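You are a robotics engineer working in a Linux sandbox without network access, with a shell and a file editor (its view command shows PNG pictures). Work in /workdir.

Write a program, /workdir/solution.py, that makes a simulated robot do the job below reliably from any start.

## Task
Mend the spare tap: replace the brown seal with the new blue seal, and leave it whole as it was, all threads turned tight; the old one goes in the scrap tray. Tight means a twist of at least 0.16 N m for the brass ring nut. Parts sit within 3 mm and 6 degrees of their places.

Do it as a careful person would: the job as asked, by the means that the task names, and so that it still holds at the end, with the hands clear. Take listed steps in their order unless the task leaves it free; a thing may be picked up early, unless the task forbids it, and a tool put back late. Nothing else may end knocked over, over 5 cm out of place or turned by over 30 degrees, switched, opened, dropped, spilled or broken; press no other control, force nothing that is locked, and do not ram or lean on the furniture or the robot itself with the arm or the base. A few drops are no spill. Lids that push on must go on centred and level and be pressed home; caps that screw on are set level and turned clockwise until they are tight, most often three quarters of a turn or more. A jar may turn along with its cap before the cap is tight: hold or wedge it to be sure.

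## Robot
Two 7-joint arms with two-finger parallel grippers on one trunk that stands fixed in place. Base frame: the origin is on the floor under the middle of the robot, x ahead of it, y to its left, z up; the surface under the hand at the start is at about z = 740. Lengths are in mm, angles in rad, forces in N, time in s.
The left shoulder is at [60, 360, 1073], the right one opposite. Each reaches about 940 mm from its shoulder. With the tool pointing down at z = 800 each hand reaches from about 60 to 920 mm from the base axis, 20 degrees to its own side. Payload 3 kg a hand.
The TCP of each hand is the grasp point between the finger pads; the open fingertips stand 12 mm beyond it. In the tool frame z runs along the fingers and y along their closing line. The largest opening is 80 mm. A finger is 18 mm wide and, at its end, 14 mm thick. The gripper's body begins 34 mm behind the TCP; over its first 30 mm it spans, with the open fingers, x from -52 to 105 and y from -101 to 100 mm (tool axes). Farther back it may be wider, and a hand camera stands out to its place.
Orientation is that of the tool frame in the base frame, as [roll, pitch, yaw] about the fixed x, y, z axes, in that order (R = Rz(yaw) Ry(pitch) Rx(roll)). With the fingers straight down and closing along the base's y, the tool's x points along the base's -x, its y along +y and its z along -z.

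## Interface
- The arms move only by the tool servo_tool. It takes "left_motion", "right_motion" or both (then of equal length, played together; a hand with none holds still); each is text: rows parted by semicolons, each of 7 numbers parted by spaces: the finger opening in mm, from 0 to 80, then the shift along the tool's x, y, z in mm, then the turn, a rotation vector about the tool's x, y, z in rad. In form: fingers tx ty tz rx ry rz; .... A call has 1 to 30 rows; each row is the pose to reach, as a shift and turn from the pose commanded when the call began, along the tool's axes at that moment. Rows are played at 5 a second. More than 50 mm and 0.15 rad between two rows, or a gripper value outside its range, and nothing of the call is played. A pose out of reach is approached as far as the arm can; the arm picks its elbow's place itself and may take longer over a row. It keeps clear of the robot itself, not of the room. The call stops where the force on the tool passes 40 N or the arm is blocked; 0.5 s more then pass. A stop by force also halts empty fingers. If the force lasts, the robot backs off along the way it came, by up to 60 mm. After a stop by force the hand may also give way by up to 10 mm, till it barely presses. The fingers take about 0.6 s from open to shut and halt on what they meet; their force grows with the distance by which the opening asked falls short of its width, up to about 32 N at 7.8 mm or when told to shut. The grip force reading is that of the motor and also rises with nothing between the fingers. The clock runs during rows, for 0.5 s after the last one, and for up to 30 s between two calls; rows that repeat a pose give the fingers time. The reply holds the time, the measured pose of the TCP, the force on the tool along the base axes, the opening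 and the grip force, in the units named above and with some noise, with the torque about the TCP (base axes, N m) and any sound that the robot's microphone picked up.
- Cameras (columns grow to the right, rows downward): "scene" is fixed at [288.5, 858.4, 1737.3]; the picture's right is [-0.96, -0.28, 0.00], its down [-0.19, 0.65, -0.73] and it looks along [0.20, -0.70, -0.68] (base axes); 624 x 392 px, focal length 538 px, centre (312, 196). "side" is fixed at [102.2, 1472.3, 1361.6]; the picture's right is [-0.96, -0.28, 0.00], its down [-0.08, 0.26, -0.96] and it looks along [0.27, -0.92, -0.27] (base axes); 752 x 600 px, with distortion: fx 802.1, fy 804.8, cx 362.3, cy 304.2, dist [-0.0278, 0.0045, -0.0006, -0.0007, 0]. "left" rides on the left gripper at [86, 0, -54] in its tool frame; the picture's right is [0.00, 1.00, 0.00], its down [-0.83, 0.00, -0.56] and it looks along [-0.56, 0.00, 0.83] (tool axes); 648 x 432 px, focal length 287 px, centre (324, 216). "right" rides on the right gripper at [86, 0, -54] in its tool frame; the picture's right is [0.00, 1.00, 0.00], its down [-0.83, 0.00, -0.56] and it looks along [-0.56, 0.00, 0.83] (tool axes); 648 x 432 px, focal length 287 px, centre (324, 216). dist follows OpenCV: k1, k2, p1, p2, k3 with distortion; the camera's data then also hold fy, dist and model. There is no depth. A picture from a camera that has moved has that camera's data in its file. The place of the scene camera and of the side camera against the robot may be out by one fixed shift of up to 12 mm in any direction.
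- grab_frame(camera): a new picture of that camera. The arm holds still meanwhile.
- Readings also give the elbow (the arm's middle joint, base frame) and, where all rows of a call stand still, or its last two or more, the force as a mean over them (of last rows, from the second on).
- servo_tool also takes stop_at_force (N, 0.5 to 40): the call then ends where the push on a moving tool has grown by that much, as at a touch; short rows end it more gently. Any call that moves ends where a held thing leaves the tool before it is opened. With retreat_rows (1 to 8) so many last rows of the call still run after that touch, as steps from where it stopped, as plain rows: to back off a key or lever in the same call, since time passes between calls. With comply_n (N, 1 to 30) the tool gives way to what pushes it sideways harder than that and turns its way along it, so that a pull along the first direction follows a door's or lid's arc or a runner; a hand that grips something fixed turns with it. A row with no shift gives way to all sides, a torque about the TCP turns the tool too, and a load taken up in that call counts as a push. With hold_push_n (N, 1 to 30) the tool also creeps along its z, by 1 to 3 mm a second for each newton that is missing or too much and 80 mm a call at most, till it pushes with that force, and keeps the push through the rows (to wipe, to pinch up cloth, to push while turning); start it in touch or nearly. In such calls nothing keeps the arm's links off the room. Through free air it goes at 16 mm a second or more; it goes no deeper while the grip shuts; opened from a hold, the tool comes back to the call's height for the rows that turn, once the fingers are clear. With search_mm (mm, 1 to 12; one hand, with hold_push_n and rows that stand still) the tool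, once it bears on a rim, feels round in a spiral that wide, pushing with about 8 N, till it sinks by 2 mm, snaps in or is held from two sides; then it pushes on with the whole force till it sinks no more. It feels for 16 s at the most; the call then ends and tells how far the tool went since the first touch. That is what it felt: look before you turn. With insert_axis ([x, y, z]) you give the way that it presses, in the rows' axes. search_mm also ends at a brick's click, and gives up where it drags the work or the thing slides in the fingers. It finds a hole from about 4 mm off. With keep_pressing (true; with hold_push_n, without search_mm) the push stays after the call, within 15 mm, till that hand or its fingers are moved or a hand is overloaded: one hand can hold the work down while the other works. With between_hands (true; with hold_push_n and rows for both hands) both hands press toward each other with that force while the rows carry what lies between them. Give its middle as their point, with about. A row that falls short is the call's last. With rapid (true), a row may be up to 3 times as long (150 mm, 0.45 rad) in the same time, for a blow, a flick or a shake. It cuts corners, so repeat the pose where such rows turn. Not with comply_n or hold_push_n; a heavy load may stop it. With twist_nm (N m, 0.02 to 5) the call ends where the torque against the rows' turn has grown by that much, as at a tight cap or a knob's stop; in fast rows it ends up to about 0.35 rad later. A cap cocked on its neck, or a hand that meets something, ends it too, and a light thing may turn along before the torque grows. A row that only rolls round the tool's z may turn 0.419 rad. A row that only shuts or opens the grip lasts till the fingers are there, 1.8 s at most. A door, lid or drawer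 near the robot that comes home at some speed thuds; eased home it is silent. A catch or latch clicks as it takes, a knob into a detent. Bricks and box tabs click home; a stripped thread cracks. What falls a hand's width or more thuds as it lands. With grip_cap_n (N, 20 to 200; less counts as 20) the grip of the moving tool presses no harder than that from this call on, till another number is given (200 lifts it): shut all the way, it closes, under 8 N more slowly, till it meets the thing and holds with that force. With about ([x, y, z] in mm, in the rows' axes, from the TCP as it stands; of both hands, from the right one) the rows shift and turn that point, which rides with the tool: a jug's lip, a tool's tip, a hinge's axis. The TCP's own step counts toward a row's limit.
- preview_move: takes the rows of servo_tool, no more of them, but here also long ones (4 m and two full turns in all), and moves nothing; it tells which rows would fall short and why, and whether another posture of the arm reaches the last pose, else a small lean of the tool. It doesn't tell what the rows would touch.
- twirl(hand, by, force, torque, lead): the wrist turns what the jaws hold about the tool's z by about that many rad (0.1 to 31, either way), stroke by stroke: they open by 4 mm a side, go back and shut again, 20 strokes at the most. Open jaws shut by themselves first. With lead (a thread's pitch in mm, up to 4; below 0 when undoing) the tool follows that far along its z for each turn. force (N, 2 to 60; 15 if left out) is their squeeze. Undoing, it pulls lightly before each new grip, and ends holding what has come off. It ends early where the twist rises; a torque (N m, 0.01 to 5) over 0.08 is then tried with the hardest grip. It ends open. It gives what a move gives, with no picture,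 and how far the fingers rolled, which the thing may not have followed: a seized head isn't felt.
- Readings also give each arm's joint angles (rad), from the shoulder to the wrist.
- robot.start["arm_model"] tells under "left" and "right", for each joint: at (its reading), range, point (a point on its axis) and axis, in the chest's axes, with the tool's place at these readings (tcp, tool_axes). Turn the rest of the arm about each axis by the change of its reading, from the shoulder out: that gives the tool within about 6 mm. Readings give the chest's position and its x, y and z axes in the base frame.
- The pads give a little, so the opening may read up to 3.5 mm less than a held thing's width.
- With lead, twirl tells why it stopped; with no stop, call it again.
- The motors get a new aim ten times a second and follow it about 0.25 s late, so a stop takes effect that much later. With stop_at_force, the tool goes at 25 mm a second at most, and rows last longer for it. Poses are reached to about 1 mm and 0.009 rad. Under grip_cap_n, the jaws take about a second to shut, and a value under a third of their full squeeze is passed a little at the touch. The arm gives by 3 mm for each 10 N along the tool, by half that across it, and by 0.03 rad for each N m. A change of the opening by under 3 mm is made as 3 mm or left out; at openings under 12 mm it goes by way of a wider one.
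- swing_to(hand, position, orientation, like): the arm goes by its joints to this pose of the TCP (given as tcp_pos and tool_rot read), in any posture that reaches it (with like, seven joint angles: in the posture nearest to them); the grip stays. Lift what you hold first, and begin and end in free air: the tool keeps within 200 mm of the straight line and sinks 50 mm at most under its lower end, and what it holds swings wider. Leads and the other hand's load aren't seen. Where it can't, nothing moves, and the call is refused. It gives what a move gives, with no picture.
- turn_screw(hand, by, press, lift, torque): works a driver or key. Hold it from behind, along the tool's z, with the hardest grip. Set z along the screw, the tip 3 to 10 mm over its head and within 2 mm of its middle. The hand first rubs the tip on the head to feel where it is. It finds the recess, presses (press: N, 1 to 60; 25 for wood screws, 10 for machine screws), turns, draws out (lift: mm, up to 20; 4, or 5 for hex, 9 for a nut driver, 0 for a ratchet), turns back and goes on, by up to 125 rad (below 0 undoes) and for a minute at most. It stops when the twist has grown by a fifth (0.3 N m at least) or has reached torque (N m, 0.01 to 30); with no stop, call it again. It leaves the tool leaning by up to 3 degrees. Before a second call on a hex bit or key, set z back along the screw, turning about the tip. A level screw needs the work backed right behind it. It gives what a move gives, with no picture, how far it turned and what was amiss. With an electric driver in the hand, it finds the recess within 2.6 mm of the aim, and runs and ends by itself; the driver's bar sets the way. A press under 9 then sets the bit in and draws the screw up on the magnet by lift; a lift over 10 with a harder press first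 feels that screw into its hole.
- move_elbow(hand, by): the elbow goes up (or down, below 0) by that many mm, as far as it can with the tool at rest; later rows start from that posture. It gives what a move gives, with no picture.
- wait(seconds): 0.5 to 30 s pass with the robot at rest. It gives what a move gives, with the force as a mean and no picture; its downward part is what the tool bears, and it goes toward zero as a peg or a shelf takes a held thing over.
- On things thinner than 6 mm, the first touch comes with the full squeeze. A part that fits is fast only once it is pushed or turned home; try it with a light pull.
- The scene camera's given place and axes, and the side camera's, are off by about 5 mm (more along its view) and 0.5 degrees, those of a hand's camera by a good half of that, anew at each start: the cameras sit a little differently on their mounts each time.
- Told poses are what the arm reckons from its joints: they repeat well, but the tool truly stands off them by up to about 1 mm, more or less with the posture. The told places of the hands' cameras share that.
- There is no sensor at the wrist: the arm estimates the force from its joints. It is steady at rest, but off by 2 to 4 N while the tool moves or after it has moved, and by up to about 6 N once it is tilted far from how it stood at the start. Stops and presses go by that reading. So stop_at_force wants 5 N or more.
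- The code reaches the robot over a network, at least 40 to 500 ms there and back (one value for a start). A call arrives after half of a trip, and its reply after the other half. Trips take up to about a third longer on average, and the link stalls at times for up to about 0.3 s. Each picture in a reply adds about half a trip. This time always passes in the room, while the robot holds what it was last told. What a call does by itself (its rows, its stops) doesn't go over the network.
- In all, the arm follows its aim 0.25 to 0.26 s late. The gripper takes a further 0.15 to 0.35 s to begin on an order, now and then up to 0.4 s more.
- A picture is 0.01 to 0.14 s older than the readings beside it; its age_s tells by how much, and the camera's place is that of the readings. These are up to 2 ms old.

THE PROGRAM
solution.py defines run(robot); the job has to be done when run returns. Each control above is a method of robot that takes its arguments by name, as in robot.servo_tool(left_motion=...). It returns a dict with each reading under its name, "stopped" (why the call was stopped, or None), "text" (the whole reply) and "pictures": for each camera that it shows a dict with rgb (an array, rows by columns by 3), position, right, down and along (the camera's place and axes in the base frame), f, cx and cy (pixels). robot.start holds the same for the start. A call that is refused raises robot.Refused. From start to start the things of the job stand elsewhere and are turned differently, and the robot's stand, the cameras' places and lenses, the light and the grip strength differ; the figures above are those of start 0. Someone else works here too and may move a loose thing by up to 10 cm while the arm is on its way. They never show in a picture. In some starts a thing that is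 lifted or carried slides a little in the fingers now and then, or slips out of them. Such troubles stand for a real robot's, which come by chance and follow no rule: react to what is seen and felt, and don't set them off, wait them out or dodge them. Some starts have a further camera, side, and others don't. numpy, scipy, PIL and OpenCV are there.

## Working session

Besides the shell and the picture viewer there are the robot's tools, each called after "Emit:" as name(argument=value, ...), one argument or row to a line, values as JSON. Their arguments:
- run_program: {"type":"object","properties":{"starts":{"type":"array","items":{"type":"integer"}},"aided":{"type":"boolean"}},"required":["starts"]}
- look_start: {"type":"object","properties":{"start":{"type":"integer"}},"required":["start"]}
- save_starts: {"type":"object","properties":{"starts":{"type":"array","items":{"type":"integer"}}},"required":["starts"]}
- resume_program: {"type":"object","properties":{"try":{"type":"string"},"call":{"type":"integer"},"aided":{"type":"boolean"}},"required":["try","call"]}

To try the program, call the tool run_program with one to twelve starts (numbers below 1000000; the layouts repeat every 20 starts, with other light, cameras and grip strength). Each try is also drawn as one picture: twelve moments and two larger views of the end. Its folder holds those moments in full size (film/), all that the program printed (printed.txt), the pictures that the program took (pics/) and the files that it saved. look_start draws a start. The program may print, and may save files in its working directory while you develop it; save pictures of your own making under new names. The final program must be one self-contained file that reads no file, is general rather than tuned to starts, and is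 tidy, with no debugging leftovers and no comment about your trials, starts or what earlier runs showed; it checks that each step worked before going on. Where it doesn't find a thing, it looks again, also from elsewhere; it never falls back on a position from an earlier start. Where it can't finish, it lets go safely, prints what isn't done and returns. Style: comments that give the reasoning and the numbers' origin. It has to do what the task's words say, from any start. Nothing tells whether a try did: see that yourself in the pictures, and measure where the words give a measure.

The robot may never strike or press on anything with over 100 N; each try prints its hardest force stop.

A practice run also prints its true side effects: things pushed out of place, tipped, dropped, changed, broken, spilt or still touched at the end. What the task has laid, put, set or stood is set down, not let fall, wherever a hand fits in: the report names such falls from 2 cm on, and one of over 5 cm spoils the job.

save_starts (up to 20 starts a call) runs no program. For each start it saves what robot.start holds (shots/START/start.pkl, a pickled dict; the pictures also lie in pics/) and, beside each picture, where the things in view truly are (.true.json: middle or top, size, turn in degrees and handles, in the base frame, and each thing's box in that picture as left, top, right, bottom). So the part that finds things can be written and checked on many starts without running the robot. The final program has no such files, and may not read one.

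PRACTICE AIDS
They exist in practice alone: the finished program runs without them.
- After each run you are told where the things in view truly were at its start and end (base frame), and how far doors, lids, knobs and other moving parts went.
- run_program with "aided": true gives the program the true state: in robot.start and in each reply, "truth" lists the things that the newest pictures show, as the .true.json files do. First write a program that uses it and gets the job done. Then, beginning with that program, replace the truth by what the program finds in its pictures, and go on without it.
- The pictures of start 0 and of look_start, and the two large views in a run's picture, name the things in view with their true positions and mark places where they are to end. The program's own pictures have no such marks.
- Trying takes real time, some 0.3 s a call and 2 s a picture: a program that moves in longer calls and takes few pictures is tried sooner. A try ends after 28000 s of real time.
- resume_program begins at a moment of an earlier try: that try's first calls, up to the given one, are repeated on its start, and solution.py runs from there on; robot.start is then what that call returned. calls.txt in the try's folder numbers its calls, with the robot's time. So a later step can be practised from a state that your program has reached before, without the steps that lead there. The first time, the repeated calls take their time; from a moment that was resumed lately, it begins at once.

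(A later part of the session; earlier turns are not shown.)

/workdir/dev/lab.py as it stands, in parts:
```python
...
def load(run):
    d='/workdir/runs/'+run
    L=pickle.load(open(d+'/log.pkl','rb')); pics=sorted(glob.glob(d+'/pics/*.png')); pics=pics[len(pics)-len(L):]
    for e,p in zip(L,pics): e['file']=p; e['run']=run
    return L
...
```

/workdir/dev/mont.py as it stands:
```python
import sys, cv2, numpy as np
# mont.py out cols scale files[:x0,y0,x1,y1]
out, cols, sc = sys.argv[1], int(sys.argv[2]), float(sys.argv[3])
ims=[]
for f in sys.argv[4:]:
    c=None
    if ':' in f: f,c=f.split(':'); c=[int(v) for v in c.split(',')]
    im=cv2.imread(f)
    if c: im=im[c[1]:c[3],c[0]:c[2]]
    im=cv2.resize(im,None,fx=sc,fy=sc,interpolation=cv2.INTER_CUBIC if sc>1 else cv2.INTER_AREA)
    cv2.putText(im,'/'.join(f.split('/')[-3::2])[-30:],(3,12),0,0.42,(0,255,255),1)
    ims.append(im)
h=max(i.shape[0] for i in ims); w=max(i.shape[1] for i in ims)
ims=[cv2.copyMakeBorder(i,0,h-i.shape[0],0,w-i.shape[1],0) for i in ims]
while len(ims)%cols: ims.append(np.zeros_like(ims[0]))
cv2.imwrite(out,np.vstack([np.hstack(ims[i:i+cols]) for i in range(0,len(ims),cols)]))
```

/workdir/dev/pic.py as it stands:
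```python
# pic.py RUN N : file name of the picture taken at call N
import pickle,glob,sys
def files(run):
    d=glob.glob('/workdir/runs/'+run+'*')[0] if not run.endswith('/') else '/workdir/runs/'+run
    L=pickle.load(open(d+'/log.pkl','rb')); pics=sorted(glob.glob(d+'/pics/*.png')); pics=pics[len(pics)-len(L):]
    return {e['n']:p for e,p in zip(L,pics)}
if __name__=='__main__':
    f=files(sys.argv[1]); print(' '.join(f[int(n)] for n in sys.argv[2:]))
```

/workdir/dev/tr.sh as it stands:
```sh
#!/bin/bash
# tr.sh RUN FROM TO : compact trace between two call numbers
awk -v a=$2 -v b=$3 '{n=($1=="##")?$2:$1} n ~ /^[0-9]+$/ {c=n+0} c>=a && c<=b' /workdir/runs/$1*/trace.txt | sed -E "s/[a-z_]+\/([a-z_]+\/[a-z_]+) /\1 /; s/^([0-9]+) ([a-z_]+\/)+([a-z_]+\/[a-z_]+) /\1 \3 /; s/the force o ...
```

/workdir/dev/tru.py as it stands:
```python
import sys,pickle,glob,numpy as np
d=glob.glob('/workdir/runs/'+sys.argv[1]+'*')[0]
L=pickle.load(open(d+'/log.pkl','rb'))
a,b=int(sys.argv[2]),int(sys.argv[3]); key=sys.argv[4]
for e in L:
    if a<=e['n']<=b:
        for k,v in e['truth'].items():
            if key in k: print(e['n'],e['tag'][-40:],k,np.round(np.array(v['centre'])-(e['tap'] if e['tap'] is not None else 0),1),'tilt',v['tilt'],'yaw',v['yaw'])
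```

```bash
cd /workdir && dev/tr.sh 080_start51 236 314 170; python dev/tru.py 080_start51 240 320 'blue'
```

```text
236 look_round/view PIC right
237 swing/rise r t471 [0.4 -7.4 1005.5] [98.4 -0.2 3. ] F [-0.8 1.7 -1. ] gap 76.4 E283,-328,1308 
238 overview/swing r t474 [-136.3 59.7 1083.4] [-0. -0. 25.8] F [-2.1 -0.2 -0.8] gap 76.4 E245,-300,1334 {'position': [599.3072744688797, -140.13325341082776, 1083.677528
239 swing/travel r t475 [-136.3 60.3 1084.1] [0.1 0.2 26.2] F [-2. -0.5 -0.1] gap 76.4 E246,-300,1333 
240 overview/view PIC right
241 look_down/travel r t477 [21.4 -98.5 989.9] [4.9 0. 22.4] F [-1.8 0. 1.1] gap 76.4 E364,-333,1189 
242 look_down/view PIC right
243 look_round/travel r t482 [37. -88.8 918.6] [-21.3 -0.1 3.5] F [0.7 0.9 -0.8] gap 76.4 E325,-326,1259 
244 look_round/view PIC right
245 look_round/travel r t485 [59.7 -166. 921.2] [62.2 0. 1.3] F [0.1 -0.1 0.1] gap 76.4 E335,-378,1248 
246 look_round/view PIC right
 @246 blue seal at [90. -110. 740.] err [0.5 -0.2 0. ] lean 0/180 head -0/-59 score 0.80
247 hover/rise r t487 [60. -165.7 944.5] [62. -0. 1.4] F [-0.4 -1. -1. ] gap 69.3 E330,-377,1255 
248 hover/travel r t488 [89.4 -110.2 945.1] [90.3 0.1 0.2] F [-1. -0.6 0.5] gap 69.3 E353,-364,1217 
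249 pick_up/travel r t490 [89.2 -109.7 803.4] [90. 0.1 0.2] F [0.1 -0.4 -1.3] gap 69.3 E376,-362,1156 
250 pick_up/view PIC right
251 pick_up/travel r t491 [90.6 -109.7 778.6] [90. -0.2 0.2] F [-5.9 0.3 4.7] gap 69.3 E380,-363,1140 
252 grasp/feel r t493 [90. -110.1 773.5] [90. -0.4 -0.1] F [0.2 0.6 -0.5] gap 69.3 E380,-363,1138 {f8} r4 TOUCH 
253 grasp/feel r t494 [90.1 -109.6 768.5] [90. -0.2 -0.1] F [-0.4 1.6 -0.9] gap 69.3 E381,-363,1134 {f8} r4 TOUCH 
254 grasp/feel r t496 [90. -110. 757.2] [90. -0.3 -0.2] F [-0.2 0.6 -0.8] gap 69.3 E381,-363,1126 {f8} r5 TOUCH 
255 grasp/feel r t497 [90.3 -109.8 757.7] [90. -0.1 -0.1] F [-0.3 0.5 0.1] gap 69.3 E382,-362,1125 {f8} r2 TOUCH 
Trying to put on the blue seal: the fingers met something on their way to the blue seal.
256 let_go/rise r t499 [90.1 -110.1 944.6] [90. -0. -0.1] F [0.1 -0.1 -0.8] gap 69.3 E353,-363,1216 
257 swing/rise r t500 [90. -110. 1004.7] [90. -0. -0.1] F [0. 0. -0.9] gap 78.3 E348,-360,1228 
258 overview/swing r t503 [-136. -280.3 1083.3] [-0.1 0.2 25.7] F [-1.6 0.4 -1.1] gap 78.3 E229,-384,1350 {'position': [599.3072744688797, -480.13325341082776, 1083.67752
259 swing/travel r t504 [-136.3 -280.3 1084.2] [0. -0.2 26.4] F [-0.8 0.5 -0.4] gap 78.3 E231,-383,1350 
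260 overview/view PIC right
261 look_down/travel r t507 [23.1 -123.9 989.6] [83.1 0.3 22.2] F [-1.7 0.5 -0.9] gap 78.3 E307,-333,1284 
262 look_down/view PIC right
263 look_round/travel r t510 [33.6 -118.2 918.8] [8.8 -0.2 3.4] F [0.1 1. -0.9] gap 78.3 E324,-341,1264 
264 look_round/view PIC right
265 look_round/travel r t513 [63.8 -151. 915.8] [58.6 0.1 5.4] F [0.4 0.2 -0.7] gap 78.3 E345,-362,1233 
266 look_round/view PIC right
 @266 blue seal at [90. -110. 740.] err [0.4 -0.5 0. ] lean 0/180 head 0/-59 score 0.83
267 hover/rise r t514 [64.1 -150.9 945. ] [58.5 -0. 5.4] F [0. -0.1 1.1] gap 69.3 E339,-360,1241 
268 hover/travel r t519 [90. -109.7 944.3] [-90.1 -0.2 -0.3] F [0.4 0.9 0.8] gap 69.3 E351,-313,1214 
269 pick_up/travel r t520 [89.3 -111. 803.5] [-90. -0.3 -0.3] F [-1.2 -0.6 -1.3] gap 69.3 E372,-311,1155 
270 pick_up/view PIC right
271 pick_up/travel r t521 [89.7 -110.6 778.2] [-90. -0.2 -0.3] F [-0.8 0.9 -0.8] gap 69.3 E376,-310,1138 
272 grasp/feel r t524 [90.3 -110.8 755. ] [-90. 0.3 -0.2] F [-1.7 0.4 2.7] gap 69.3 E379,-312,1124 {f8} 
273 grasp/fingers r t526 [89.5 -110.9 754.7] [-89.9 -0.1 -0.2] F [-0.3 0.1 2. ] gap 22.7 E379,-312,1123 
274 pick_up/rise r t528 [90. -110. 944.1] [-89.9 -0.2 -0.2] F [-0.6 0.1 -0.9] gap 22.7 E351,-315,1214 
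275 put_on_new_seal/travel r t531 [-0.6 -0.8 943.7] [-89.9 -0.1 -0.2] F [0.1 0.6 0.3] gap 22.7 E287,-273,1292 
276 carry/travel r t532 [0.2 -0.4 901.9] [-89.9 -0. -0.1] F [-0.6 0.1 -0.7] gap 22.7 E297,-268,1277 
277 lower/feel r t533 [0.4 -0.3 893.8] [-89.9 -0.1 -0.2] F [-0.9 -0.4 -0.1] gap 7.8 E301,-268,1274 {f6} r3 the held thing left the tool; the commanded pose is now the mea
278 feel/fingers r t535 [0.3 0.6 894.4] [-89.9 -0.2 -0.2] F [-1.1 -1. -0.9] gap 7.1 E301,-267,1273 
Trying to put on the blue seal: the blue seal slipped out of the fingers.
279 let_go/fingers r t537 [0.3 0.6 894.3] [-89.9 -0.2 -0.2] F [-0.8 -0.9 -0.8] gap 76.4 E301,-267,1273 
280 let_go/rise r t538 [0.5 0.3 945.3] [-89.9 -0.2 -0.2] F [-0.4 0.4 -0.4] gap 76.4 E287,-273,1291 
281 look_round/travel r t540 [-5.6 5.8 944.9] [-41.6 0.2 3.2] F [-0.3 0.5 0.5] gap 76.4 E291,-293,1292 
282 look_round/view PIC right
283 look_round/travel r t545 [-2.4 -6.8 945.1] [68.2 -0.1 3.1] F [-0.9 0.3 0.7] gap 76.4 E298,-325,1292 
284 look_round/view PIC right
 @284 blue seal at [-0. 0. 850.] err [-0.3 -0.8 0.4] lean 20/161 head -2/-57 score 0.73
285 hover/rise r t554 [-2.8 -6.6 945.4] [68.4 -0. 3.2] F [-0.7 -0.3 0.4] gap 69.3 E298,-325,1292 
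286 hover/travel r t556 [1.5 0. 945.2] [11.6 -0.1 -0. ] F [-0.4 0.7 -1.2] gap 69.3 E295,-309,1293 
287 draw_off/travel r t558 [0.8 0. 873.3] [11.6 -0.1 -0. ] F [-1.9 0.4 -0.5] gap 69.3 E315,-305,1267 
288 grasp/feel r t560 [1. 0.1 853. ] [11.6 -0.1 -0. ] F [0.1 0.5 -0.1] gap 69.3 E322,-303,1259 {f8} 
289 grasp/fingers r t562 [1. 0.2 853.2] [11.6 -0.1 -0. ] F [0. 0.1 -0.3] gap 50.2 E322,-303,1259 
290 draw_off/rise r t564 [1.2 0.1 944.8] [11.6 0.2 0. ] F [-0.2 -0.7 -0.4] gap 22.9 E295,-310,1293 
291 put_aside/travel r t567 [-300.1 -39.8 945.2] [-90. -0.1 -0.2] F [-0.4 1.5 1.4] gap 22.9 E62,-361,1400 
292 put_aside/travel r t568 [-300.4 -40.8 878.5] [-89.8 -0.1 0.1] F [-1.2 -0.5 0.1] gap 0.0 E120,-340,1393 r3 the held thing left the tool; the commanded pose is now the 
293 travel/fingers r t570 [-300.3 -40.7 878.3] [-89.9 0. 0.1] F [-1.2 -0.4 -0.1] gap 0.0 E118,-340,1394 ['heard: thud']
Trying to put on the blue seal: the blue seal slipped out of the fingers.
294 let_go/fingers r t572 [-300.3 -40.7 878.3] [-89.9 0. 0.1] F [-1.3 -0.4 0. ] gap 76.2 E118,-340,1394 ['heard: thud']
295 let_go/rise r t573 [-301. -40.9 944.2] [-89.9 -0.1 0.1] F [-0.9 0.5 -2.4] gap 76.2 E60,-359,1399 
296 swing/rise r t574 [-300.5 -41. 1004.8] [-89.9 0. 0.1] F [-0.3 0.7 -1.9] gap 76.2 E20,-372,1397 
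297 overview/swing r t578 [-136. -280.5 1083.8] [0. 0.2 25.8] F [-2.3 -0.2 -0.6] gap 76.2 E231,-377,1350 {'position': [599.3072744688797, -480.13325341082776, 1083.677528
298 swing/travel r t578 [-136. -279.4 1083.6] [-0. -0.3 26. ] F [-2.4 0.3 -0.8] gap 76.2 E231,-377,1350 
299 overview/view PIC right
300 overview/swing r t580 [-136.2 60.7 1083.4] [0.2 -0.3 25.8] F [-1.8 0.1 -0.5] gap 76.2 E246,-301,1335 {'position': [599.3072744688797, -140.13325341082776, 1083.677528
301 swing/travel r t581 [-137. 59.4 1084.1] [-0.4 0.1 26.2] F [-2.4 1.2 -0.1] gap 76.2 E247,-301,1335 
302 overview/view PIC right
303 look_down/travel r t585 [-217.2 370.3 992.5] [129.2 -0.2 21.8] F [0.7 1.1 0.5] gap 76.2 E240,-182,1278 
304 look_down/view PIC right
Trying to put on the blue seal: the blue seal is not to be seen.
305 swing/rise r t589 [-217.4 370.1 1000.7] [129.1 -0.2 21.7] F [0.3 0.6 -0.1] gap 76.2 E239,-182,1280 
306 overview/swing r t592 [-136.2 59.4 1083.7] [-0.1 -0.2 26. ] F [-0.3 0.3 -1. ] gap 76.2 E246,-303,1334 {'position': [599.3072744688797, -140.13325341082776, 1083.67752
307 swing/travel r t592 [-135.7 60.5 1083.4] [0.1 0.3 25.8] F [-0.3 -0.5 -0.7] gap 76.2 E247,-303,1335 
308 overview/view PIC right
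309 look_down/travel r t595 [-217.6 370.4 991.4] [49.4 0.3 21.9] F [0. -0.8 0.5] gap 76.2 E270,-140,1188 
310 look_down/view PIC right
311 swing/rise r t598 [-218. 370.9 1004.6] [49.3 0.2 21.9] F [-1. 1.1 -0.9] gap 76.2 E270,-137,1187 
312 overview/swing r t601 [-136.2 -279.4 1084.1] [0.1 -0.1 25.9] F [-0.8 0.7 -0.1] gap 76.2 E230,-381,1350 {'position': [599.3072744688797, -480.13325341082776, 1083.6775
313 swing/travel r t602 [-136.2 -280.3 1083.9] [0.1 -0.1 25.9] F [-0.7 1.1 0.8] gap 76.2 E230,-381,1350 
314 overview/view PIC right
Trying to put on the blue seal: the blue seal is not to be seen.
## 314 let go
Not done: put on the blue seal; put on the spout; put on the slip ring; put on the ring nut; put on the dome; put on the handle; swing the spout back; swing the lever bac
t=602 calls=314
240 te/look_on_bench/sightings/overview/view blue seal [  89.5 -109.9  744. ] tilt 180 yaw -59.0
240 te/look_on_bench/sightings/overview/view blue knob [-110.5  490.1  753. ] tilt 0 yaw -90.0
242 /_lo/locate/look_on_bench/look_down/view blue seal [  89.5 -109.9  744. ] tilt 180 yaw -59.0
242 /_lo/locate/look_on_bench/look_down/view blue knob [-110.5  490.1  753. ] tilt 0 yaw -90.0
244 _lo/locate/look_on_bench/look_round/view blue seal [  89.5 -109.9  744. ] tilt 180 yaw -59.0
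244 _lo/locate/look_on_bench/look_round/view blue knob [-110.5  490.1  753. ] tilt 0 yaw -90.0
246 _lo/locate/look_on_bench/look_round/view blue seal [  89.5 -109.9  744. ] tilt 180 yaw -59.0
246 _lo/locate/look_on_bench/look_round/view blue knob [-110.5  490.1  753. ] tilt 0 yaw -90.0
250 put_on_new_seal/fetch/pick_up/view blue seal [  89.5 -109.9  744. ] tilt 180 yaw -59.0
250 put_on_new_seal/fetch/pick_up/view blue knob [-110.5  490.1  753. ] tilt 0 yaw -90.0
260 te/look_on_bench/sightings/overview/view blue seal [  89.5 -109.9  744. ] tilt 180 yaw -59.0
260 te/look_on_bench/sightings/overview/view blue knob [-110.5  490.1  753. ] tilt 0 yaw -90.0
262 /_lo/locate/look_on_bench/look_down/view blue seal [  89.5 -109.9  744. ] tilt 180 yaw -59.0
262 /_lo/locate/look_on_bench/look_down/view blue knob [-110.5  490.1  753. ] tilt 0 yaw -90.0
264 _lo/locate/look_on_bench/look_round/view blue seal [  89.5 -109.9  744. ] tilt 180 yaw -59.0
264 _lo/locate/look_on_bench/look_round/view blue knob [-110.5  490.1  753. ] tilt 0 yaw -90.0
266 _lo/locate/look_on_bench/look_round/view blue seal [  89.5 -109.9  744. ] tilt 180 yaw -59.0
266 _lo/locate/look_on_bench/look_round/view blue knob [-110.5  490.1  753. ] tilt 0 yaw -90.0
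270 put_on_new_seal/fetch/pick_up/view blue seal [  89.5 -109.9  744. ] tilt 180 yaw -59.0
270 put_on_new_seal/fetch/pick_up/view blue knob [-110.5  490.1  753. ] tilt 0 yaw -90.0
282 ocate/look_on_posts/best/look_round/view blue seal [  1.5   1.1 853. ] tilt 161 yaw -57.0
282 ocate/look_on_posts/best/look_round/view blue knob [-110.5  490.1  753. ] tilt 0 yaw -90.0
284 ocate/look_on_posts/best/look_round/view blue seal [  1.5   1.1 853. ] tilt 161 yaw -57.0
284 ocate/look_on_posts/best/look_round/view blue knob [-110.5  490.1  753. ] tilt 0 yaw -90.0
302 te/look_on_bench/sightings/overview/view blue seal [-664.5   41.1   50. ] tilt 180 yaw -17.0
302 te/look_on_bench/sightings/overview/view blue knob [-110.5  490.1  753. ] tilt 0 yaw -90.0
304 /_lo/locate/look_on_bench/look_down/view blue seal [-664.5   41.1   50. ] tilt 180 yaw -17.0
304 /_lo/locate/look_on_bench/look_down/view blue knob [-110.5  490.1  753. ] tilt 0 yaw -90.0
308 te/look_on_bench/sightings/overview/view blue seal [-664.5   41.1   50. ] tilt 180 yaw -17.0
308 te/look_on_bench/sightings/overview/view blue knob [-110.5  490.1  753. ] tilt 0 yaw -90.0
```

```bash
cd /workdir && for r in runs/07[0-9]_* runs/080_*; do if [ -f $r/trace.txt ] && grep -q "## .*put on the blue seal" $r/trace.txt; then echo "== $r"; awk '/^## .*put on the blue seal/{f=1} /^## .*put on the spout/{f=0} f' $r/trace.txt | grep -E "put_on_new_seal/(lower|fingers|carry)|pick_up/grasp/fingers|Trying" | sed -E "s/[a-z_]+\/([a-z_]+\/[a-z_]+) /\1 /; s/ +/ /g; s/\[ /[/g; s/Tz [-0-9.]+ //; s/E[-0-9,]+//; s/; the commanded.*//; s/'stop_at_force': /f/" | cut -c1-170 | head -8; fi; done 2>/dev/null | head -150
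```

```text
== runs/079_start40
181 put_on_new_seal/fetch/grasp/fingers r t336 [-227.3 19.8 766.9] [90.1 0.2 0.1] F [-0.6 1.5 2.7] gap 22.8  
185 carry/travel r t345 [0.4 0.3 902.3] [-90.1 0.1 0.1] F [-0.3 1.3 -0.6] gap 22.4  
186 lower/feel r t347 [-0. 0.3 881.9] [-90.1 0.1 0. ] F [-1.2 1. -1. ] gap 48.5  {f6} 
187 put_on_new_seal/fingers r t348 [-0. 0.3 881.9] [-90.1 0.1 0. ] F [-1.1 1. -1.1] gap 49.2  
194 lower/feel r t359 [-0. -3. 856.3] [-90. 0.2 1.3] F [0.3 -0.2 -0.6] gap 49.2  {f6} 
== runs/079_start41
181 put_on_new_seal/fetch/grasp/fingers r t403 [-183.9 121.1 766.3] [90. 0.2 0. ] F [-0.1 0.4 4.8] gap 22.6  
185 carry/travel r t413 [-0.6 0.1 900.8] [-89.9 -0.2 0. ] F [0.1 0.5 4.2] gap 22.6  
186 lower/feel r t416 [0. -0.2 881. ] [-90.1 0.1 0.3] F [-1.6 0.4 2.8] gap 48.5  {f6} 
187 put_on_new_seal/fingers r t417 [0. -0.3 881. ] [-90.1 0.1 0.3] F [-0.8 0.3 3.3] gap 49.6  
192 lower/feel r t424 [-0.5 1. 855. ] [-90.1 0.4 -0.1] F [-0.2 1.5 3.1] gap 49.7  {f6} 
== runs/079_start42
181 put_on_new_seal/fetch/grasp/fingers r t348 [-83.1 60.5 766.4] [-0. -0.2 -0.1] F [0.4 0.2 -0.2] gap 22.4  
184 carry/travel r t354 [0.2 -0.2 901. ] [-90. -0.1 -0.1] F [1.2 0.1 -0.7] gap 22.4  
185 lower/feel r t356 [0.5 -0.2 881.3] [-90. -0.3 -0.1] F [-0.3 0.5 0.4] gap 48.3  {f6} 
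186 put_on_new_seal/fingers r t358 [0.5 -0.2 881.2] [-90. -0.3 -0.1] F [-0.6 0.1 0.4] gap 49.6  
193 lower/feel r t367 [0.3 -1.4 854.9] [-90. -0. -0.1] F [0.7 0.1 -0.9] gap 49.6  {f6} 
== runs/079_start43
181 put_on_new_seal/fetch/grasp/fingers r t342 [-227.6 87.4 766.5] [90.1 -0. -0.1] F [0.1 -1.6 2. ] gap 22.6  
185 carry/travel r t352 [0.2 -0.1 901. ] [-89.8 -0. -0.1] F [-1.1 -0.5 2.1] gap 22.6  
186 lower/feel r t354 [0.1 0.3 881.5] [-89.8 -0.1 -0.2] F [-0.9 0. 0.9] gap 49.0  {f6} 
187 put_on_new_seal/fingers r t356 [0.1 0.3 881.5] [-89.8 -0.1 -0.2] F [-0.9 -0.1 0.7] gap 49.3  
191 lower/feel r t360 [-0.2 2. 853.1] [-89.8 0.3 0.3] F [0.3 1. 1.9] gap 49.3  {f6} 
== runs/079_start46
181 put_on_new_seal/fetch/grasp/fingers r t403 [-116.9 181.6 766.4] [90. 0.2 -0.1] F [1.2 -0.9 2. ] gap 22.8  
185 carry/travel r t414 [0.2 0. 901.8] [-90.1 0.1 -0.3] F [1.8 0.1 -1.4] gap 22.8  
186 lower/feel r t416 [-0.2 -0.1 881. ] [-90.1 0.1 -0.3] F [2.1 -0.7 -0.7] gap 48.2  {f6} 
187 put_on_new_seal/fingers r t418 [-0.1 -0.1 881. ] [-90.1 0.1 -0.3] F [1.9 -0.6 -0.5] gap 49.2  
191 lower/feel r t424 [-0.4 0.2 855.4] [-90.1 0.1 -0.3] F [1.8 1. 0.2] gap 49.2  {f6} 
== runs/079_start48
183 put_on_new_seal/fetch/grasp/fingers r t343 [-135.3 210. 766. ] [89.6 0.1 -0.2] F [1.2 0.6 -0.5] gap 23.2  
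187 carry/travel r t352 [-0.3 -0.1 900.6] [-90.1 -0.2 0. ] F [-0.2 0.5 -0.3] gap 23.2  
188 lower/feel r t354 [0.1 -0.1 880.9] [-90.2 0.1 -0.2] F [-0.1 0. -1.4] gap 48.8  {f6} 
189 put_on_new_seal/fingers r t356 [0.1 0.1 880.9] [-90.2 0.1 -0.2] F [0. 0.1 -1.4] gap 49.6  
194 lower/feel r t361 [-0.2 1.8 853.8] [-90.2 -0.2 -0.6] F [0.3 1.2 -2.1] gap 49.6  {f6} 
== runs/080_start44
182 put_on_new_seal/fetch/grasp/fingers r t404 [-100.1 122. 765.7] [90.1 -0.2 0.2] F [1.4 0.8 1.7] gap 22.6  
186 carry/travel r t415 [0.1 -0.3 900.8] [-89.8 -0. 0.2] F [1.3 0.4 0.2] gap 22.6  
187 lower/feel r t417 [0.1 0.2 880.6] [-89.8 -0. 0.2] F [-0.4 0.7 -0.3] gap 48.2  {f6} 
188 put_on_new_seal/fingers r t418 [0.1 0.2 880.7] [-89.8 -0. 0.2] F [-0.4 0.8 -0.3] gap 49.2  
192 lower/feel r t424 [0.2 0.1 854.6] [-89.8 -0. 0.2] F [0.8 1. 0.8] gap 49.2  {f6} 
== runs/080_start45
181 put_on_new_seal/fetch/grasp/fingers r t390 [-106.4 34.7 766.2] [30.1 0.1 -0.1] F [0.8 0.9 2.6] gap 22.8  
184 carry/travel r t398 [0.1 0.3 901.4] [-90.1 0.1 -0.1] F [0.6 0. 2.3] gap 22.8  
185 lower/feel r t400 [-0. 0.7 881.3] [-90. 0.1 -0.1] F [0. 0.7 3.1] gap 48.6  {f6} 
186 put_on_new_seal/fingers r t402 [0.1 0.6 881.3] [-90. 0.1 -0.1] F [-0.1 0.7 3. ] gap 49.5  
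190 lower/feel r t407 [-0.4 0.7 854.9] [-90. 0.1 -0.1] F [1.8 2.8 2.6] gap 49.5  {f6} 
== runs/080_start47
181 put_on_new_seal/fetch/grasp/fingers r t414 [-51.5 213.5 767. ] [90. -0.2 0. ] F [0.3 0.3 2.6] gap 22.8  
185 carry/travel r t425 [-0.1 -0.4 902. ] [-89.9 0. 0.1] F [-0.2 0.3 0.6] gap 22.8  
186 lower/feel r t427 [-0.2 -0.1 895.1] [-89.9 0. 0.1] F [0. 0.1 2.4] gap 0.0  {f6} r5 the force on the tool changed by as much as was asked; the commande 
187 put_on_new_seal/feel/fingers r t428 [-0.2 -0.1 895.1] [-89.9 0. 0.1] F [-0.1 0.2 2.8] gap 0.0  
Trying to put on the blue seal: the blue seal slipped out of the fingers.
224 put_on_new_seal/fetch/grasp/fingers r t522 [-299. -41.4 754.4] [30. -0.1 0. ] F [-0.5 0.4 2.4] gap 22.8  
Trying to put on the blue seal: the blue seal slipped out of the fingers.
245 put_on_new_seal/fetch/grasp/fingers r t561 [-155.6 -43.3 754.9] [90.1 -0.1 0.2] F [-0.6 0.8 3.5] gap 22.8  
== runs/080_start49
181 put_on_new_seal/fetch/grasp/fingers r t338 [-139.4 86.4 765.8] [89.7 0.1 -0.1] F [1.5 1. -0.2] gap 23.0  
185 carry/travel r t347 [-0.4 -0.5 900.7] [-89.8 0.1 -0.2] F [1.4 -0.5 -0.8] gap 23.0  
186 lower/feel r t349 [-0.2 -0.6 880.8] [-89.8 0.1 -0.2] F [-0.6 -0.4 0.7] gap 48.6  {f6} 
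187 put_on_new_seal/fingers r t351 [-0.1 -0.6 880.9] [-89.8 0.1 -0.2] F [-0.5 -0.4 0.6] gap 49.6  
191 lower/feel r t355 [0.2 -1.5 855.9] [-89.8 0. 0.5] F [0.7 -0.6 0.6] gap 49.3  {f6} 
== runs/080_start50
184 put_on_new_seal/fetch/grasp/fingers r t356 [-199.1 147.6 766.6] [90. 0. 0.1] F [-0.2 -2. 1.2] gap 22.7  
188 carry/travel r t366 [0.4 -0.6 902.5] [-90. 0. 0.] F [-0.2 -1.6 1. ] gap 22.7  
189 lower/feel r t368 [0.4 -0.3 881.7] [-90. 0. 0.] F [-1. -0.6 1.7] gap 48.4  {f6} 
190 put_on_new_seal/fingers r t369 [0.3 -0.3 881.7] [-90. 0. 0.] F [-1. -0.7 1.7] gap 49.6  
197 lower/feel r t379 [-0.2 -1.4 853.4] [-90.6 0.3 0. ] F [-0.2 -1.3 1.4] gap 49.6  {f6} 
== runs/080_start51
200 put_on_new_seal/fetch/grasp/fingers r t382 [-187.5 52. 767.1] [30. -0.2 -0.1] F [-1.7 0.4 4. ] gap 22.3  
203 carry/travel r t389 [-0. -1.2 902.5] [-89.8 0.2 0. ] F [-0.7 0.2 0.8] gap 22.3  
204 lower/feel r t391 [-0. -1.4 883.8] [-89.8 -0.4 0.2] F [-1.1 1.3 0.2] gap 12.6  {f6} r7 the held thing left the tool
205 put_on_new_seal/feel/fingers r t392 [-0. -1.3 883.8] [-89.8 -0.3 0.2] F [-0.9 1.4 0.5] gap 7.8  
Trying to put on the blue seal: the blue seal slipped out of the fingers.
Trying to put on the blue seal: the blue seal slipped out of the fingers.
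Trying to put on the blue seal: the right hand cannot reach its goal.
Trying to put on the blue seal: the fingers met something on their way to the blue seal.
== runs/080_start52
183 put_on_new_seal/fetch/grasp/fingers r t427 [-143.3 183.4 766.3] [90. -0.1 -0.1] F [-3.3 0.1 4.6] gap 23.2  
187 carry/travel r t439 [-0.1 -0.7 900.5] [-90. -0. 0.4] F [-1.1 1.5 0.5] gap 23.2  
188 lower/feel r t441 [0.6 -1.1 880.7] [-90. -0.1 0.1] F [-1.2 1. 0.6] gap 48.2  {f6} 
189 put_on_new_seal/fingers r t443 [0.4 -0.7 880.7] [-90.1 -0.1 0.1] F [-1.6 1.2 0.3] gap 49.2  
194 lower/feel r t450 [0. -1.1 855.2] [-90.1 -0.2 -0.4] F [-1.2 1.7 0.1] gap 49.2  {f6} 
== runs/080_start53
181 put_on_new_seal/fetch/grasp/fingers r t333 [-55. 229.7 766.1] [90. -0.1 0. ] F [-0.3 1.1 1.4] gap 22.4  
185 carry/travel r t342 [-0.1 -0.8 900.9] [-90. -0.1 0.4] F [-1.4 -0.6 0.6] gap 22.4  
186 lower/feel r t344 [-0. -0.2 881. ] [-89.9 -0.1 0.3] F [-0.6 1. 0.8] gap 48.3  {f6} 
187 put_on_new_seal/fingers r t345 [-0.1 -0.3 880.7] [-89.9 -0.1 0.3] F [-0.6 0.9 0.6] gap 49.0  
194 lower/feel r t356 [-0.8 -4.6 855.5] [-89.9 0.2 1.2] F [-0.3 -0.5 0.1] gap 49.0  {f6} 
== runs/080_start54
184 put_on_new_seal/fetch/grasp/fingers r t345 [-155.4 42.6 766.3] [90. -0.1 0. ] F [-0.3 -0.2 0.9] gap 22.6  
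188 carry/travel r t354 [-0. -0.5 901.1] [-89.8 -0.1 0.1] F [-1.4 1. 0. ] gap 22.3  
189 lower/feel r t356 [0.5 -0.4 895.6] [-89.8 -0.2 0.1] F [-0.4 1.1 0.2] gap 0.0  {f6} r4 the held thing left the tool
190 put_on_new_seal/feel/fingers r t357 [0.5 -0.4 895.7] [-89.8 -0.2 0.1] F [-0.5 1. -0.4] gap 0.0  
Trying to put on the blue seal: the blue seal slipped out of the fingers.
225 put_on_new_seal/fetch/grasp/fingers r t431 [-297.4 -43.6 753.9] [29.9 -0. -0.2] F [-0.4 1.2 1.6] gap 0.0  
226 put_on_new_seal/fetch/grasp/fingers r t433 [-297.4 -43.7 753.9] [29.9 -0. -0.2] F [-0.4 1.2 1.8] gap 69.6  
Trying to put on the blue seal: the fingers closed to 0, which is not the blue seal.
== runs/080_start55
258 put_on_new_seal/fetch/grasp/fingers r t528 [-200.9 30.2 766.3] [-29.9 0.1 -0.2] F [0.4 -0.9 4.4] gap 23.0  
261 carry/travel r t534 [0.1 0.3 901.8] [-89.9 0.3 0. ] F [0.5 -0.3 0.7] gap 22.8  
262 lower/feel r t536 [-0. 0.2 881.9] [-89.9 0.2 0. ] F [0.3 0.4 0.5] gap 48.3  {f6} 
263 put_on_new_seal/fingers r t538 [0.1 0.2 882.1] [-89.9 0.2 -0.1] F [0. 0.4 0.6] gap 49.0  
268 lower/feel r t543 [0.3 -0.9 854.7] [-89.9 0.2 -0.1] F [0.3 1. 2.5] gap 49.0  {f6} 
```

```bash
cd /workdir && grep -l -i "blue\|NEW_SEAL" dev/e*.py dev/x*.py dev/f*.py dev/g*.py; grep -n -i "fingers(4[0-9]\|fingers(3[0-9]\|grip_cap" dev/*.py | head -30; ls runs | head -80 | tr '\n' ' '; cat shots/0/pics/*scene*.true.json 2>/dev/null | python -c "
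import json,sys
d=json.load(sys.stdin)
for t in (d if isinstance(d,list) else d.get('things',d)): print(t)
" | cut -c1-300
```

```text
dev/e22.py
dev/e24.py
dev/e26.py
dev/e27.py
dev/e28.py
dev/ev.py
dev/x4.py
dev/e29.py:12:        L.go(c-UP*8+f*1,step=4,stop_at_force=6); L.go(gap=gp,rest=5,grip_cap_n=cap)
dev/e29.py:28:        L.to_z(850-o[2],step=3,stop_at_force=5); L.go(gap=60,rest=3,grip_cap_n=200); L.resync()
dev/x10.py:15:    job.lift_spout(pose); hand.travel(at_height(p,CLEAR),135); hand.travel(yaw=135); hand.travel(at_height(p,TABLE+72),roll=r); hand.fingers(40); hand.rise(CLEAR); hand.travel(roll=0)
dev/x10.py:41:        hand.fingers(40); hand.go(hand.aim-40*attitude(*hand.angles)[:,2],step=10); show(spy,job,'away'); hand.rise(CLEAR)
002_start0 003_start0 004_start0 005_start0 006_start0 007_start0 008_start0 009_start0 010_start0 011_start0 012_start0 013_start0 014_start0 015_start0 016_start0 017_start0 018_start0 019_start0 020_start0 021_start0 022_start1 023_start1 024_start1 025_start1 026_start1 027_start1 028_start1 029_start1 030_start1 031_start1 032_start1 033_start1 034_start1 035_start2 035_start3 036_start2 037_start2 038_start2 039_start2 040_start4 040_start5 040_start6 040_start7 040_start8 040_start9 041_start10 041_start11 041_start12 041_start13 041_start14 041_start15 041_start7 041_start9 042_start11 042_start4 043_start4 044_start11 044_start4 045_start11 045_start4 046_start11 046_start13 046_start16 046_start17 046_start18 046_start6 046_start7 046_start9 047_start7 048_start1 048_start2 049_start20 049_start3 050_start21 050_start22 050_start23 050_start24 050_start25 050_start26 050_start27 {'name': 'foot gasket', 'centre': [685.0, 0.0, 777.0], 'size': [58.0, 58.0, 4.0], 'yaw': -90.0, 'tilt': 0, 'foot_top_z': [775.0, 779.0]}
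{'name': 'foot flange', 'centre': [685.0, 0.0, 785.0], 'size': [58.0, 58.0, 12.0], 'yaw': -90.0, 'tilt': 0, 'foot_top_z': [779.0, 791.0], 'box': [240, 211, 263, 222]}
{'name': 'blue seal', 'centre': [459.0, 18.0, 756.0], 'size': [51.0, 51.0, 8.0], 'yaw': -104.0, 'tilt': 0, 'foot_top_z': [752.0, 760.0], 'box': [328, 236, 349, 254]}
{'name': 'swivel spout', 'centre': [621.0, 45.0, 839.0], 'size': [207.0, 51.0, 83.0], 'yaw': 145.0, 'tilt': 1, 'foot_top_z': [796.0, 883.0], 'box': [240, 199, 298, 239]}
{'name': 'slip ring', 'centre': [685.0, 1.0, 840.0], 'size': [51.0, 51.0, 8.0], 'yaw': -90.0, 'tilt': 0, 'foot_top_z': [835.0, 844.0], 'box': [240, 198, 261, 205]}
{'name': 'dome cover', 'centre': [685.0, 0.0, 856.0], 'size': [57.0, 57.0, 24.0], 'yaw': -90.0, 'tilt': 0, 'foot_top_z': [844.0, 868.0], 'box': [238, 183, 262, 203]}
{'name': 'chrome handle', 'centre': [685.0, -37.0, 887.0], 'size': [113.0, 38.0, 36.0], 'yaw': -90.0, 'tilt': 0, 'foot_top_z': [869.0, 906.0], 'box': [240, 152, 264, 192]}
{'name': 'brown seal', 'centre': [685.0, 0.0, 795.0], 'size': [51.0, 51.0, 8.0], 'yaw': -90.0, 'tilt': 0, 'foot_top_z': [791.0, 799.0], 'box': [241, 211, 260, 218]}
{'name': 'scrap', 'top': [680.0, 161.0, 744.0], 'size': [124.0, 94.0], 'yaw': 17.0}
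{'name': 'ring rest', 'centre': [476.0, 86.0, 746.0], 'size': [210.0, 34.0, 12.0], 'yaw': -104.0, 'tilt': 0, 'foot_top_z': [740.0, 752.0], 'box': [295, 234, 351, 303]}
{'name': 'scrap tray', 'centre': [680.0, 161.0, 751.0], 'size': [130.0, 100.0, 22.0], 'yaw': 17.0, 'tilt': 0, 'foot_top_z': [740.0, 762.0], 'box': [199, 251, 259, 290]}
{'name': 'blue knob', 'centre': [575.0, 490.0, 753.0], 'size': [34.0, 34.0, 27.0], 'yaw': -90.0, 'tilt': 0, 'foot_top_z': [740.0, 767.0]}
{'name': 'swan neck spout', 'centre': [675.0, 480.0, 810.0], 'size': [83.0, 32.0, 141.0], 'yaw': -90.0, 'tilt': 0, 'foot_top_z': [740.0, 881.0], 'box': [148, 348, 171, 392]}
{'name': 'clear housing', 'centre': [565.0, 580.0, 804.0], 'size': [55.0, 55.0, 128.0], 'yaw': -90.0, 'tilt': 0, 'foot_top_z': [740.0, 868.0]}
```

```bash
cd /workdir && python dev/mont.py /tmp/m.png 2 1.0 $(python dev/pic.py 080_start51 189 193 197 250) && echo ok
```

```text
ok
```

View /tmp/m.png

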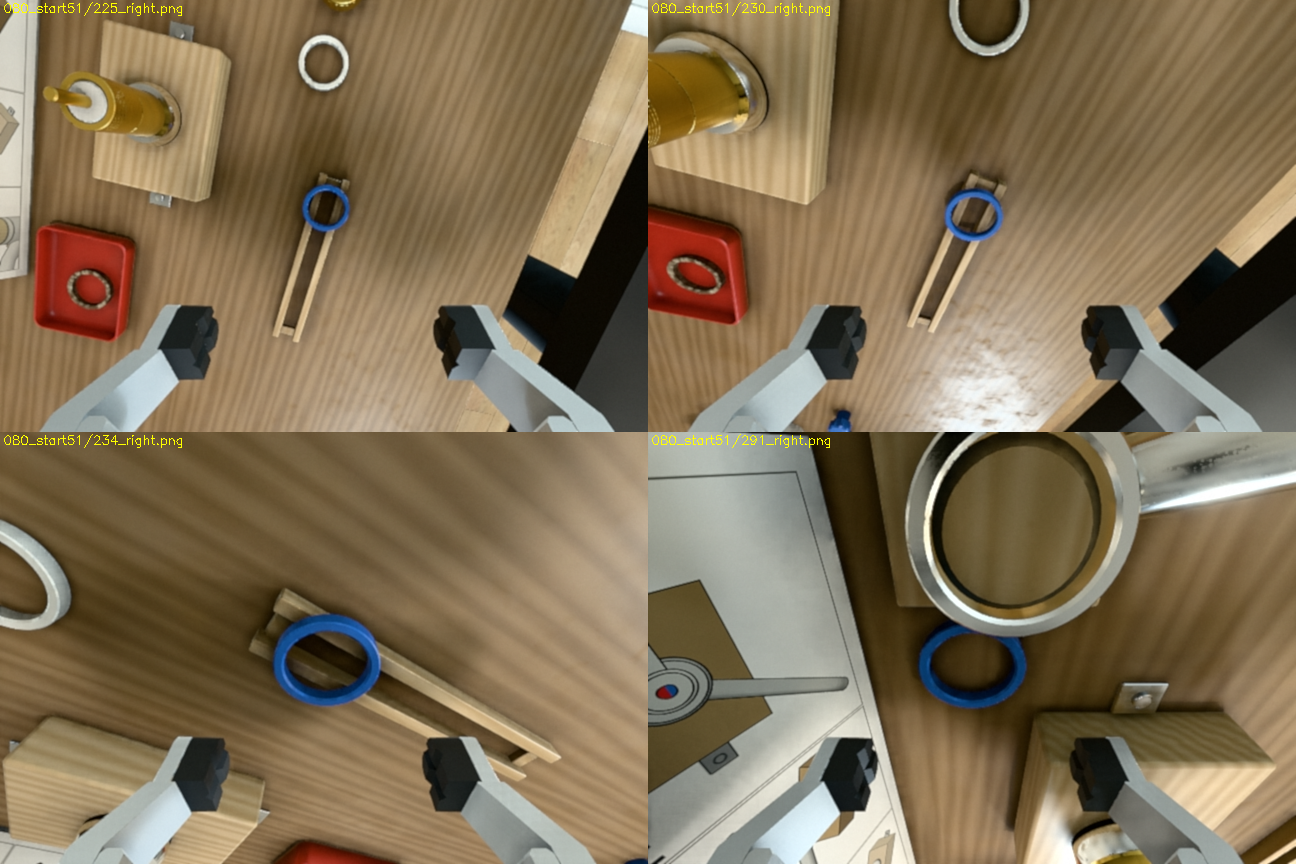

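```bash
cd /workdir && cat dev/x4.py; echo ------; cat dev/e26.py | cut -c1-220; echo -----; cat dev/e24.py | cut -c1-220 | head -40; for r in 024 025 026 027 028; do echo "== $r"; head -c 1500 runs/${r}_*/printed.txt; done
```

```text
def experiment(job, robot):
    hand = job.right; hand.adopt()
    def T():
        hand.view(); t = [v for k, v in _S['truth'].items() if 'blue seal' in k][0]
        return np.array(t['centre'], float), t['tilt']
    print(hand.reading('elbow'), hand.reading('joint angles'))
    print(hand.call('move_elbow', hand='right', by=300), hand.reading('elbow'), hand.reading('joint angles'), hand.at - hand.aim)
    hand.opening = 70
    hand.travel(np.array([579., 0, 900]), 15, 0, 0)
    c, _ = T()
    out = {}
    for rep in range(3):
      for hold in (14, 13, 11.5):
        for opening in (40, 36, 32):
            hand.travel(at_height(c, 770), 15); hand.feel(740 + hold, force=6); z = hand.at[2]
            hand.opening = opening; hand.go(rest=2); Fz = hand.reading('force')[2]
            hand.go(hand.aim + 30 * UP, step=20); c1, t1 = T(); off = hand.at[2] - c1[2] + 4
            out.setdefault((hold, opening), []).append('z%.1f F%.0f %s' % (z - 740, Fz, 'MISS' if c1[2] < 750 else '%.0f' % off))
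            hand.adopt(); hand.go(at_height(hand.aim, 756), step=15); hand.fingers(70); hand.rise(800); c, _ = T()
    for k, v in out.items(): print(k, v)
------
def run(robot):
    g = Rig(robot); L, R = g.L, g.R
    def st(tag):
        L.pic('x'); t=g.tr('blue seal'); print('%-10s'%tag, 'gap',L.read('finger_gap'),L.read('finger_force'),'tcp',L.at,'ring',t['centre'],t['tilt'],'dz %.1f'%(L.at[2]-t['centre'][2]), (g.last['stopped'] or '')[:60])
    def tryit(f):
        try: f()
        except Dropped: print('dropped?')
    b=np.array([501,71,0.]); tap=np.array([685,-50,0.])
    L.go(b+UP*900,116,0,0,gap=62); L.to_z(780); L.to_z(755,step=4,stop_at_force=6); st('open')
    for gp in (43,39,35,31,27):
        L.to_z(755); tryit(lambda: L.grip(gp)); L.by([0,0,10],step=10); st('g%d'%gp); g.last=robot.wait(seconds=1.5); st('  wait'); L.grip(62)
    L.to_z(755); L.grip(44); L.by([0,0,10],step=10);  tryit(lambda: L.grip(0)); st('shut in air')
    L.to_z(920); L.go(tap+UP*920, 90); st('above')
    for z in (895,890,886,883,880,876,872):
        tryit(lambda: L.to_z(z,step=3,stop_at_force=8)); st('z%d'%z)
    tryit(lambda: L.to_z(910,step=10)); st('off')
-----
def run(robot):
    g = Rig(robot); L, R = g.L, g.R
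    def st(tag):
        L.pic('x'); t=g.tr('blue seal'); print('%-10s'%tag, 'gap',L.read('finger_gap'),L.read('finger_force'),'tcp',L.at,'ring',t['centre'],t['tilt'],'dz %.1f'%(L.at[2]-t['centre'][2]), (g.last['stopped'] or '')[:60])
    def tryit(f):
        try: f()
        except Dropped: print('dropped?')
    b=np.array([501,71,0.])
    L.go(b+UP*900,116,0,0,gap=62); L.to_z(780); L.to_z(757,step=4,stop_at_force=6); st('open')
    for z0 in (757,766):
      for gp in (49,47.5,46,43):
        L.go(g.c('blue seal')*[1,1,0]+UP*z0); tryit(lambda: L.grip(gp)); st('g%s'%gp)
        tryit(lambda: L.by([0,0,8],step=4)); st('  lifted')
        g.last=robot.wait(seconds=4); st('  waited')
        if gp==46:
            tryit(lambda: L.grip(0)); st('  shut')
        tryit(lambda: L.to_z(z0,step=4)); L.grip(62)
    L.to_z(800); L.go(tilt=50)
    f=heading(296)
    for gp in (47.5,45,0):
        L.go(g.c('blue seal')*[1,1,0]-5*f+UP*767); tryit(lambda: L.grip(gp)); st('tilt g%s'%gp)
        tryit(lambda: L.by([0,0,8],step=4)); st('  lifted')
        g.last=robot.wait(seconds=4); st('  waited')
        tryit(lambda: L.to_z(767,step=4)); L.grip(62)
== 024
STOP         t=250 [682.4 -45.  899.6] [105.09  -0.22  59.93] F [-0.3  1.6  1.8] gap 47.6 2.9 stopped in row 1 (left hand): the held thing left the tool; the commanded pose is now the  ['stops so far: 1, the hardest at 42 N']
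dropped?
z900         t=250 [682.4 -45.  899.6] [105.09  -0.22  59.93] F [-0.3  1.6  1.8] gap 47.6 2.9 stopped in row 1 (left hand): the held thing left the tool; the commanded pose is now the  ['stops so far: 1, the hardest at 42 N']
     [684.0, -51.0, 883.0] [51.0, 51.0, 8.0] 1
STOP         t=251 [682.5 -45.  906.2] [105.05  -0.16  59.93] F [0.3 1.3 2. ] gap 47.0 0.1 stopped in row 3 (left hand): the held thing left the tool; the commanded pose is now the  ['stops so far: 1, the hardest at 42 N']
dropped?
z910         t=251 [682.5 -45.  906.2] [105.05  -0.16  59.93] F [0.3 1.3 2. ] gap 47.0 0.1 stopped in row 3 (left hand): the held thing left the tool; the commanded pose is now the  ['stops so far: 1, the hardest at 42 N']
     [692.0, -53.0, 852.0] [51.0, 51.0, 8.0] 46
z940         t=253 [682.9 -44.8 939.8] [104.99  -0.16  59.93] F [0.4 0.7 1.1] gap 47.0 0.1  ['stops so far: 1, the hardest at 42 N']
     [692.0, -52.0, 852.0] [51.0, 51.0, 8.0] 46
wait         t=259 [682.9 -44.8 939.8] [104.99  -0.16  59.93] F [0.2 0.8 1.1] gap 47.0 0.1  ['stops so far: 1, the hardest at 42 N']
z900         t=262 [682.6 -45.3 900. ] [105.04  -0.19  59.93] F [-0.4  0.7  2.1] gap 47.0 0.0  ['stops so far: 1, the hardest at 42 N']
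     [692.0, -52.0, 852.0] [51.0, 51.0,== 025
open       gap 62.1 0.1 tcp [501.   71.4 764.4] ring [501.0, 71.0, 756.0] [51.0, 51.0, 8.0] 0 dz 8.399999999999977 stopped in row 6 (left hand): the force on the tool changed 
g48        gap 48.1 0.0 tcp [501.   71.3 764.6] ring [501.0, 72.0, 756.0] [51.0, 51.0, 8.0] 0 dz 8.600000000000023 
g44.5      gap 44.7 2.9 tcp [501.   71.4 764.6] ring [501.0, 72.0, 756.0] [51.0, 51.0, 8.0] 0 dz 8.600000000000023 
g41        gap 39.4 1.3 tcp [501.   71.4 764.8] ring [501.0, 72.0, 756.0] [51.0, 51.0, 8.0] 0 dz 8.799999999999955 
g37        gap 36.5 2.8 tcp [501.   71.4 764.9] ring [501.0, 72.0, 756.0] [51.0, 51.0, 8.0] 0 dz 8.899999999999977 
g30        gap 31.0 4.8 tcp [501.   71.3 764.9] ring [501.0, 72.0, 756.0] [51.0, 51.0, 8.0] 0 dz 8.899999999999977 
g0         gap 22.6 38.2 tcp [501.   71.4 764.8] ring [502.0, 72.0, 756.0] [51.0, 51.0, 8.0] 0 dz 8.799999999999955 
z770       gap 22.6 38.0 tcp [501.3  71.3 769.9] ring [502.0, 72.0, 761.0] [51.0, 51.0, 8.0] 0 dz 8.899999999999977 
z800       gap 22.6 38.6 tcp [500.5  71.5 799.8] ring [501.0, 72.0, 791.0] [51.0, 51.0, 8.0] 0 dz 8.799999999999955 
z840       gap 22.6 38.2 tcp [500.3  71.6 839.8] ring [501.0, 72.0, 831.0] [51.0, 51.0, 8.0] 0 dz 8.799999999999955 
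z860       gap 22.6 38.3 tcp [501.   71.2 859.6] ring [502.0, 72.0, 851.0] [51.0, 51.0, 8.0] 0 dz 8.600000000000023 
z900       gap 22.6 38.0 tcp [500.7  71.7 900.1] ring [501.0, 72.0, 891.0] [51.0, 51.0, 8.0] 0 dz 9.100000000000023 
wait       gap 22.6 37.3 tcp [500.6  71.5 == 026
up         gap 49.3 38.5 tcp [682.3 -45.4 872.4] ring [684.0, -51.0, 862.0] 1 dz 10.4 
STOP         t=244 [682.4 -45.3 973. ] [104.76  -0.16  59.99] F [0.1 1.  1.5] gap 0.0 30.2 stopped in row 2 (left hand): the held thing left the tool; the commanded pose is now the  ['heard: thud', 'stops so far: 1, the hardest at 42 N']
dropped?
fast       gap 0.0 30.2 tcp [682.4 -45.3 973. ] ring [678.0, -53.0, 852.0] 42 dz 121.0 stopped in row 2 (left hand): the held thing left the tool; 
after      gap 0.0 30.4 tcp [682.9 -45.  989.8] ring [678.0, -53.0, 852.0] 43 dz 137.8 
== 027
up         gap 49.3 38.5 tcp [682.3 -45.4 872.4] ring [684.0, -51.0, 862.0] 1 dz 10.4 
side       gap 49.3 38.6 tcp [683.  -47.7 880.2] ring [685.0, -54.0, 870.0] 1 dz 10.2 
side       gap 49.3 38.9 tcp [683.8 -49.9 880.5] ring [685.0, -56.0, 870.0] 1 dz 10.5 
side       gap 49.3 38.7 tcp [684.1 -52.2 880.4] ring [686.0, -57.0, 870.0] 1 dz 10.4 
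side       gap 49.3 38.9 tcp [684.7 -53.8 880.3] ring [686.0, -60.0, 870.0] 1 dz 10.3 
side       gap 49.3 38.9 tcp [685.4 -56.4 880.3] ring [687.0, -62.0, 870.0] 1 dz 10.3 
side       gap 49.3 38.9 tcp [685.5 -57.7 880.6] ring [687.0, -64.0, 870.0] 1 dz 10.6 
STOP         t=252 [685.6 -57.8 930.3] [104.88  -0.16  59.7 ] F [-0.2  0.9  1.4] gap 6.1 0.1 stopped in row 5 (left hand): the held thing left the tool; the commanded pose is now the  ['stops so far: 1, the hardest at 42 N']
dropped?
after      gap 6.1 0.1 tcp [685.6 -57.8 930.3] ring [683.0, -62.0, 855.0] 30 dz 75.3 stopped in row 5 (left hand): the held thing left the tool; 
== 028
open       gap 62.1 0.1 tcp [501.2  71.5 756.6] ring [501.0, 71.0, 756.0] 0 dz 0.6 
g49        gap 49.3 2.0 tcp [501.2  71.4 756.7] ring [501.0, 72.0, 756.0] 0 dz 0.7 
  lifted   gap 49.3 1.4 tcp [500.6  71.6 764.4] ring [501.0, 72.0, 759.0] 0 dz 5.4 
  waited   gap 49.3 1.4 tcp [500.6  71.7 764.4] ring [501.0, 72.0, 756.0] 0 dz 8.4 
g47.5      gap 47.6 0.5 tcp [499.9  72.1 756.9] ring [500.0, 72.0, 756.0] 0 dz 0.9 
  lifted   gap 47.8 1.6 tcp [500.1  72.3 764.8] ring [500.0, 72.0, 761.0] 0 dz 3.8 
  waited   gap 47.6 1.4 tcp [500.   72.3 764.8] ring [500.0, 72.0, 756.0] 0 dz 8.8 
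g46        gap 46.1 0.1 tcp [499.8  72.  757. ] ring [500.0, 72.0, 756.0] 0 dz 1.0 
  lifted   gap 45.8 0.4 tcp [499.8  72.  764.2] ring [500.0, 72.0, 757.0] 0 dz 7.2 
  waited   gap 46.1 1.0 tcp [499.8  72.1 764.2] ring [500.0, 72.0, 756.0] 0 dz 8.2 
  shut     gap 22.6 39.0 tcp [499.3  72.  764.7] ring [499.0, 72.0, 756.0] 0 dz 8.7 
OFF [-0.5  0.   7.6] t=271 [499.5  72.  764.6] [115.77  -0.03  -0.23] F [-6.3  3.  21.5] gap 22.6 39.0  ['stops so far: 1, the hardest at 42 N']
OFF [-0.4  0.   7.6] t=273 [499.6  72.  764.6] [115.77  -0.03  -0.23] F [-0.2  1.1  1. ] gap 61.8 0.0  ['stops so far: 1, the hardest at 42 N']
OFF [-0.4  0.   7.6] t=274 [499.6  72.  764.6] [115.77  -0.03  -0.23] F [-0.2  1.1  1. ] gap 61.8 0.1  ['stops so far: 1, the hardest at 42 N']
OFF [-0.3  0.   7.7] t=275 [499.7  72.  764.7] [115.77  -0.03  -0.23] F [-0.2  1.1  1.1] gap 42.9 1.7  ['stops so far: 1, the hardest at 42 N'
```

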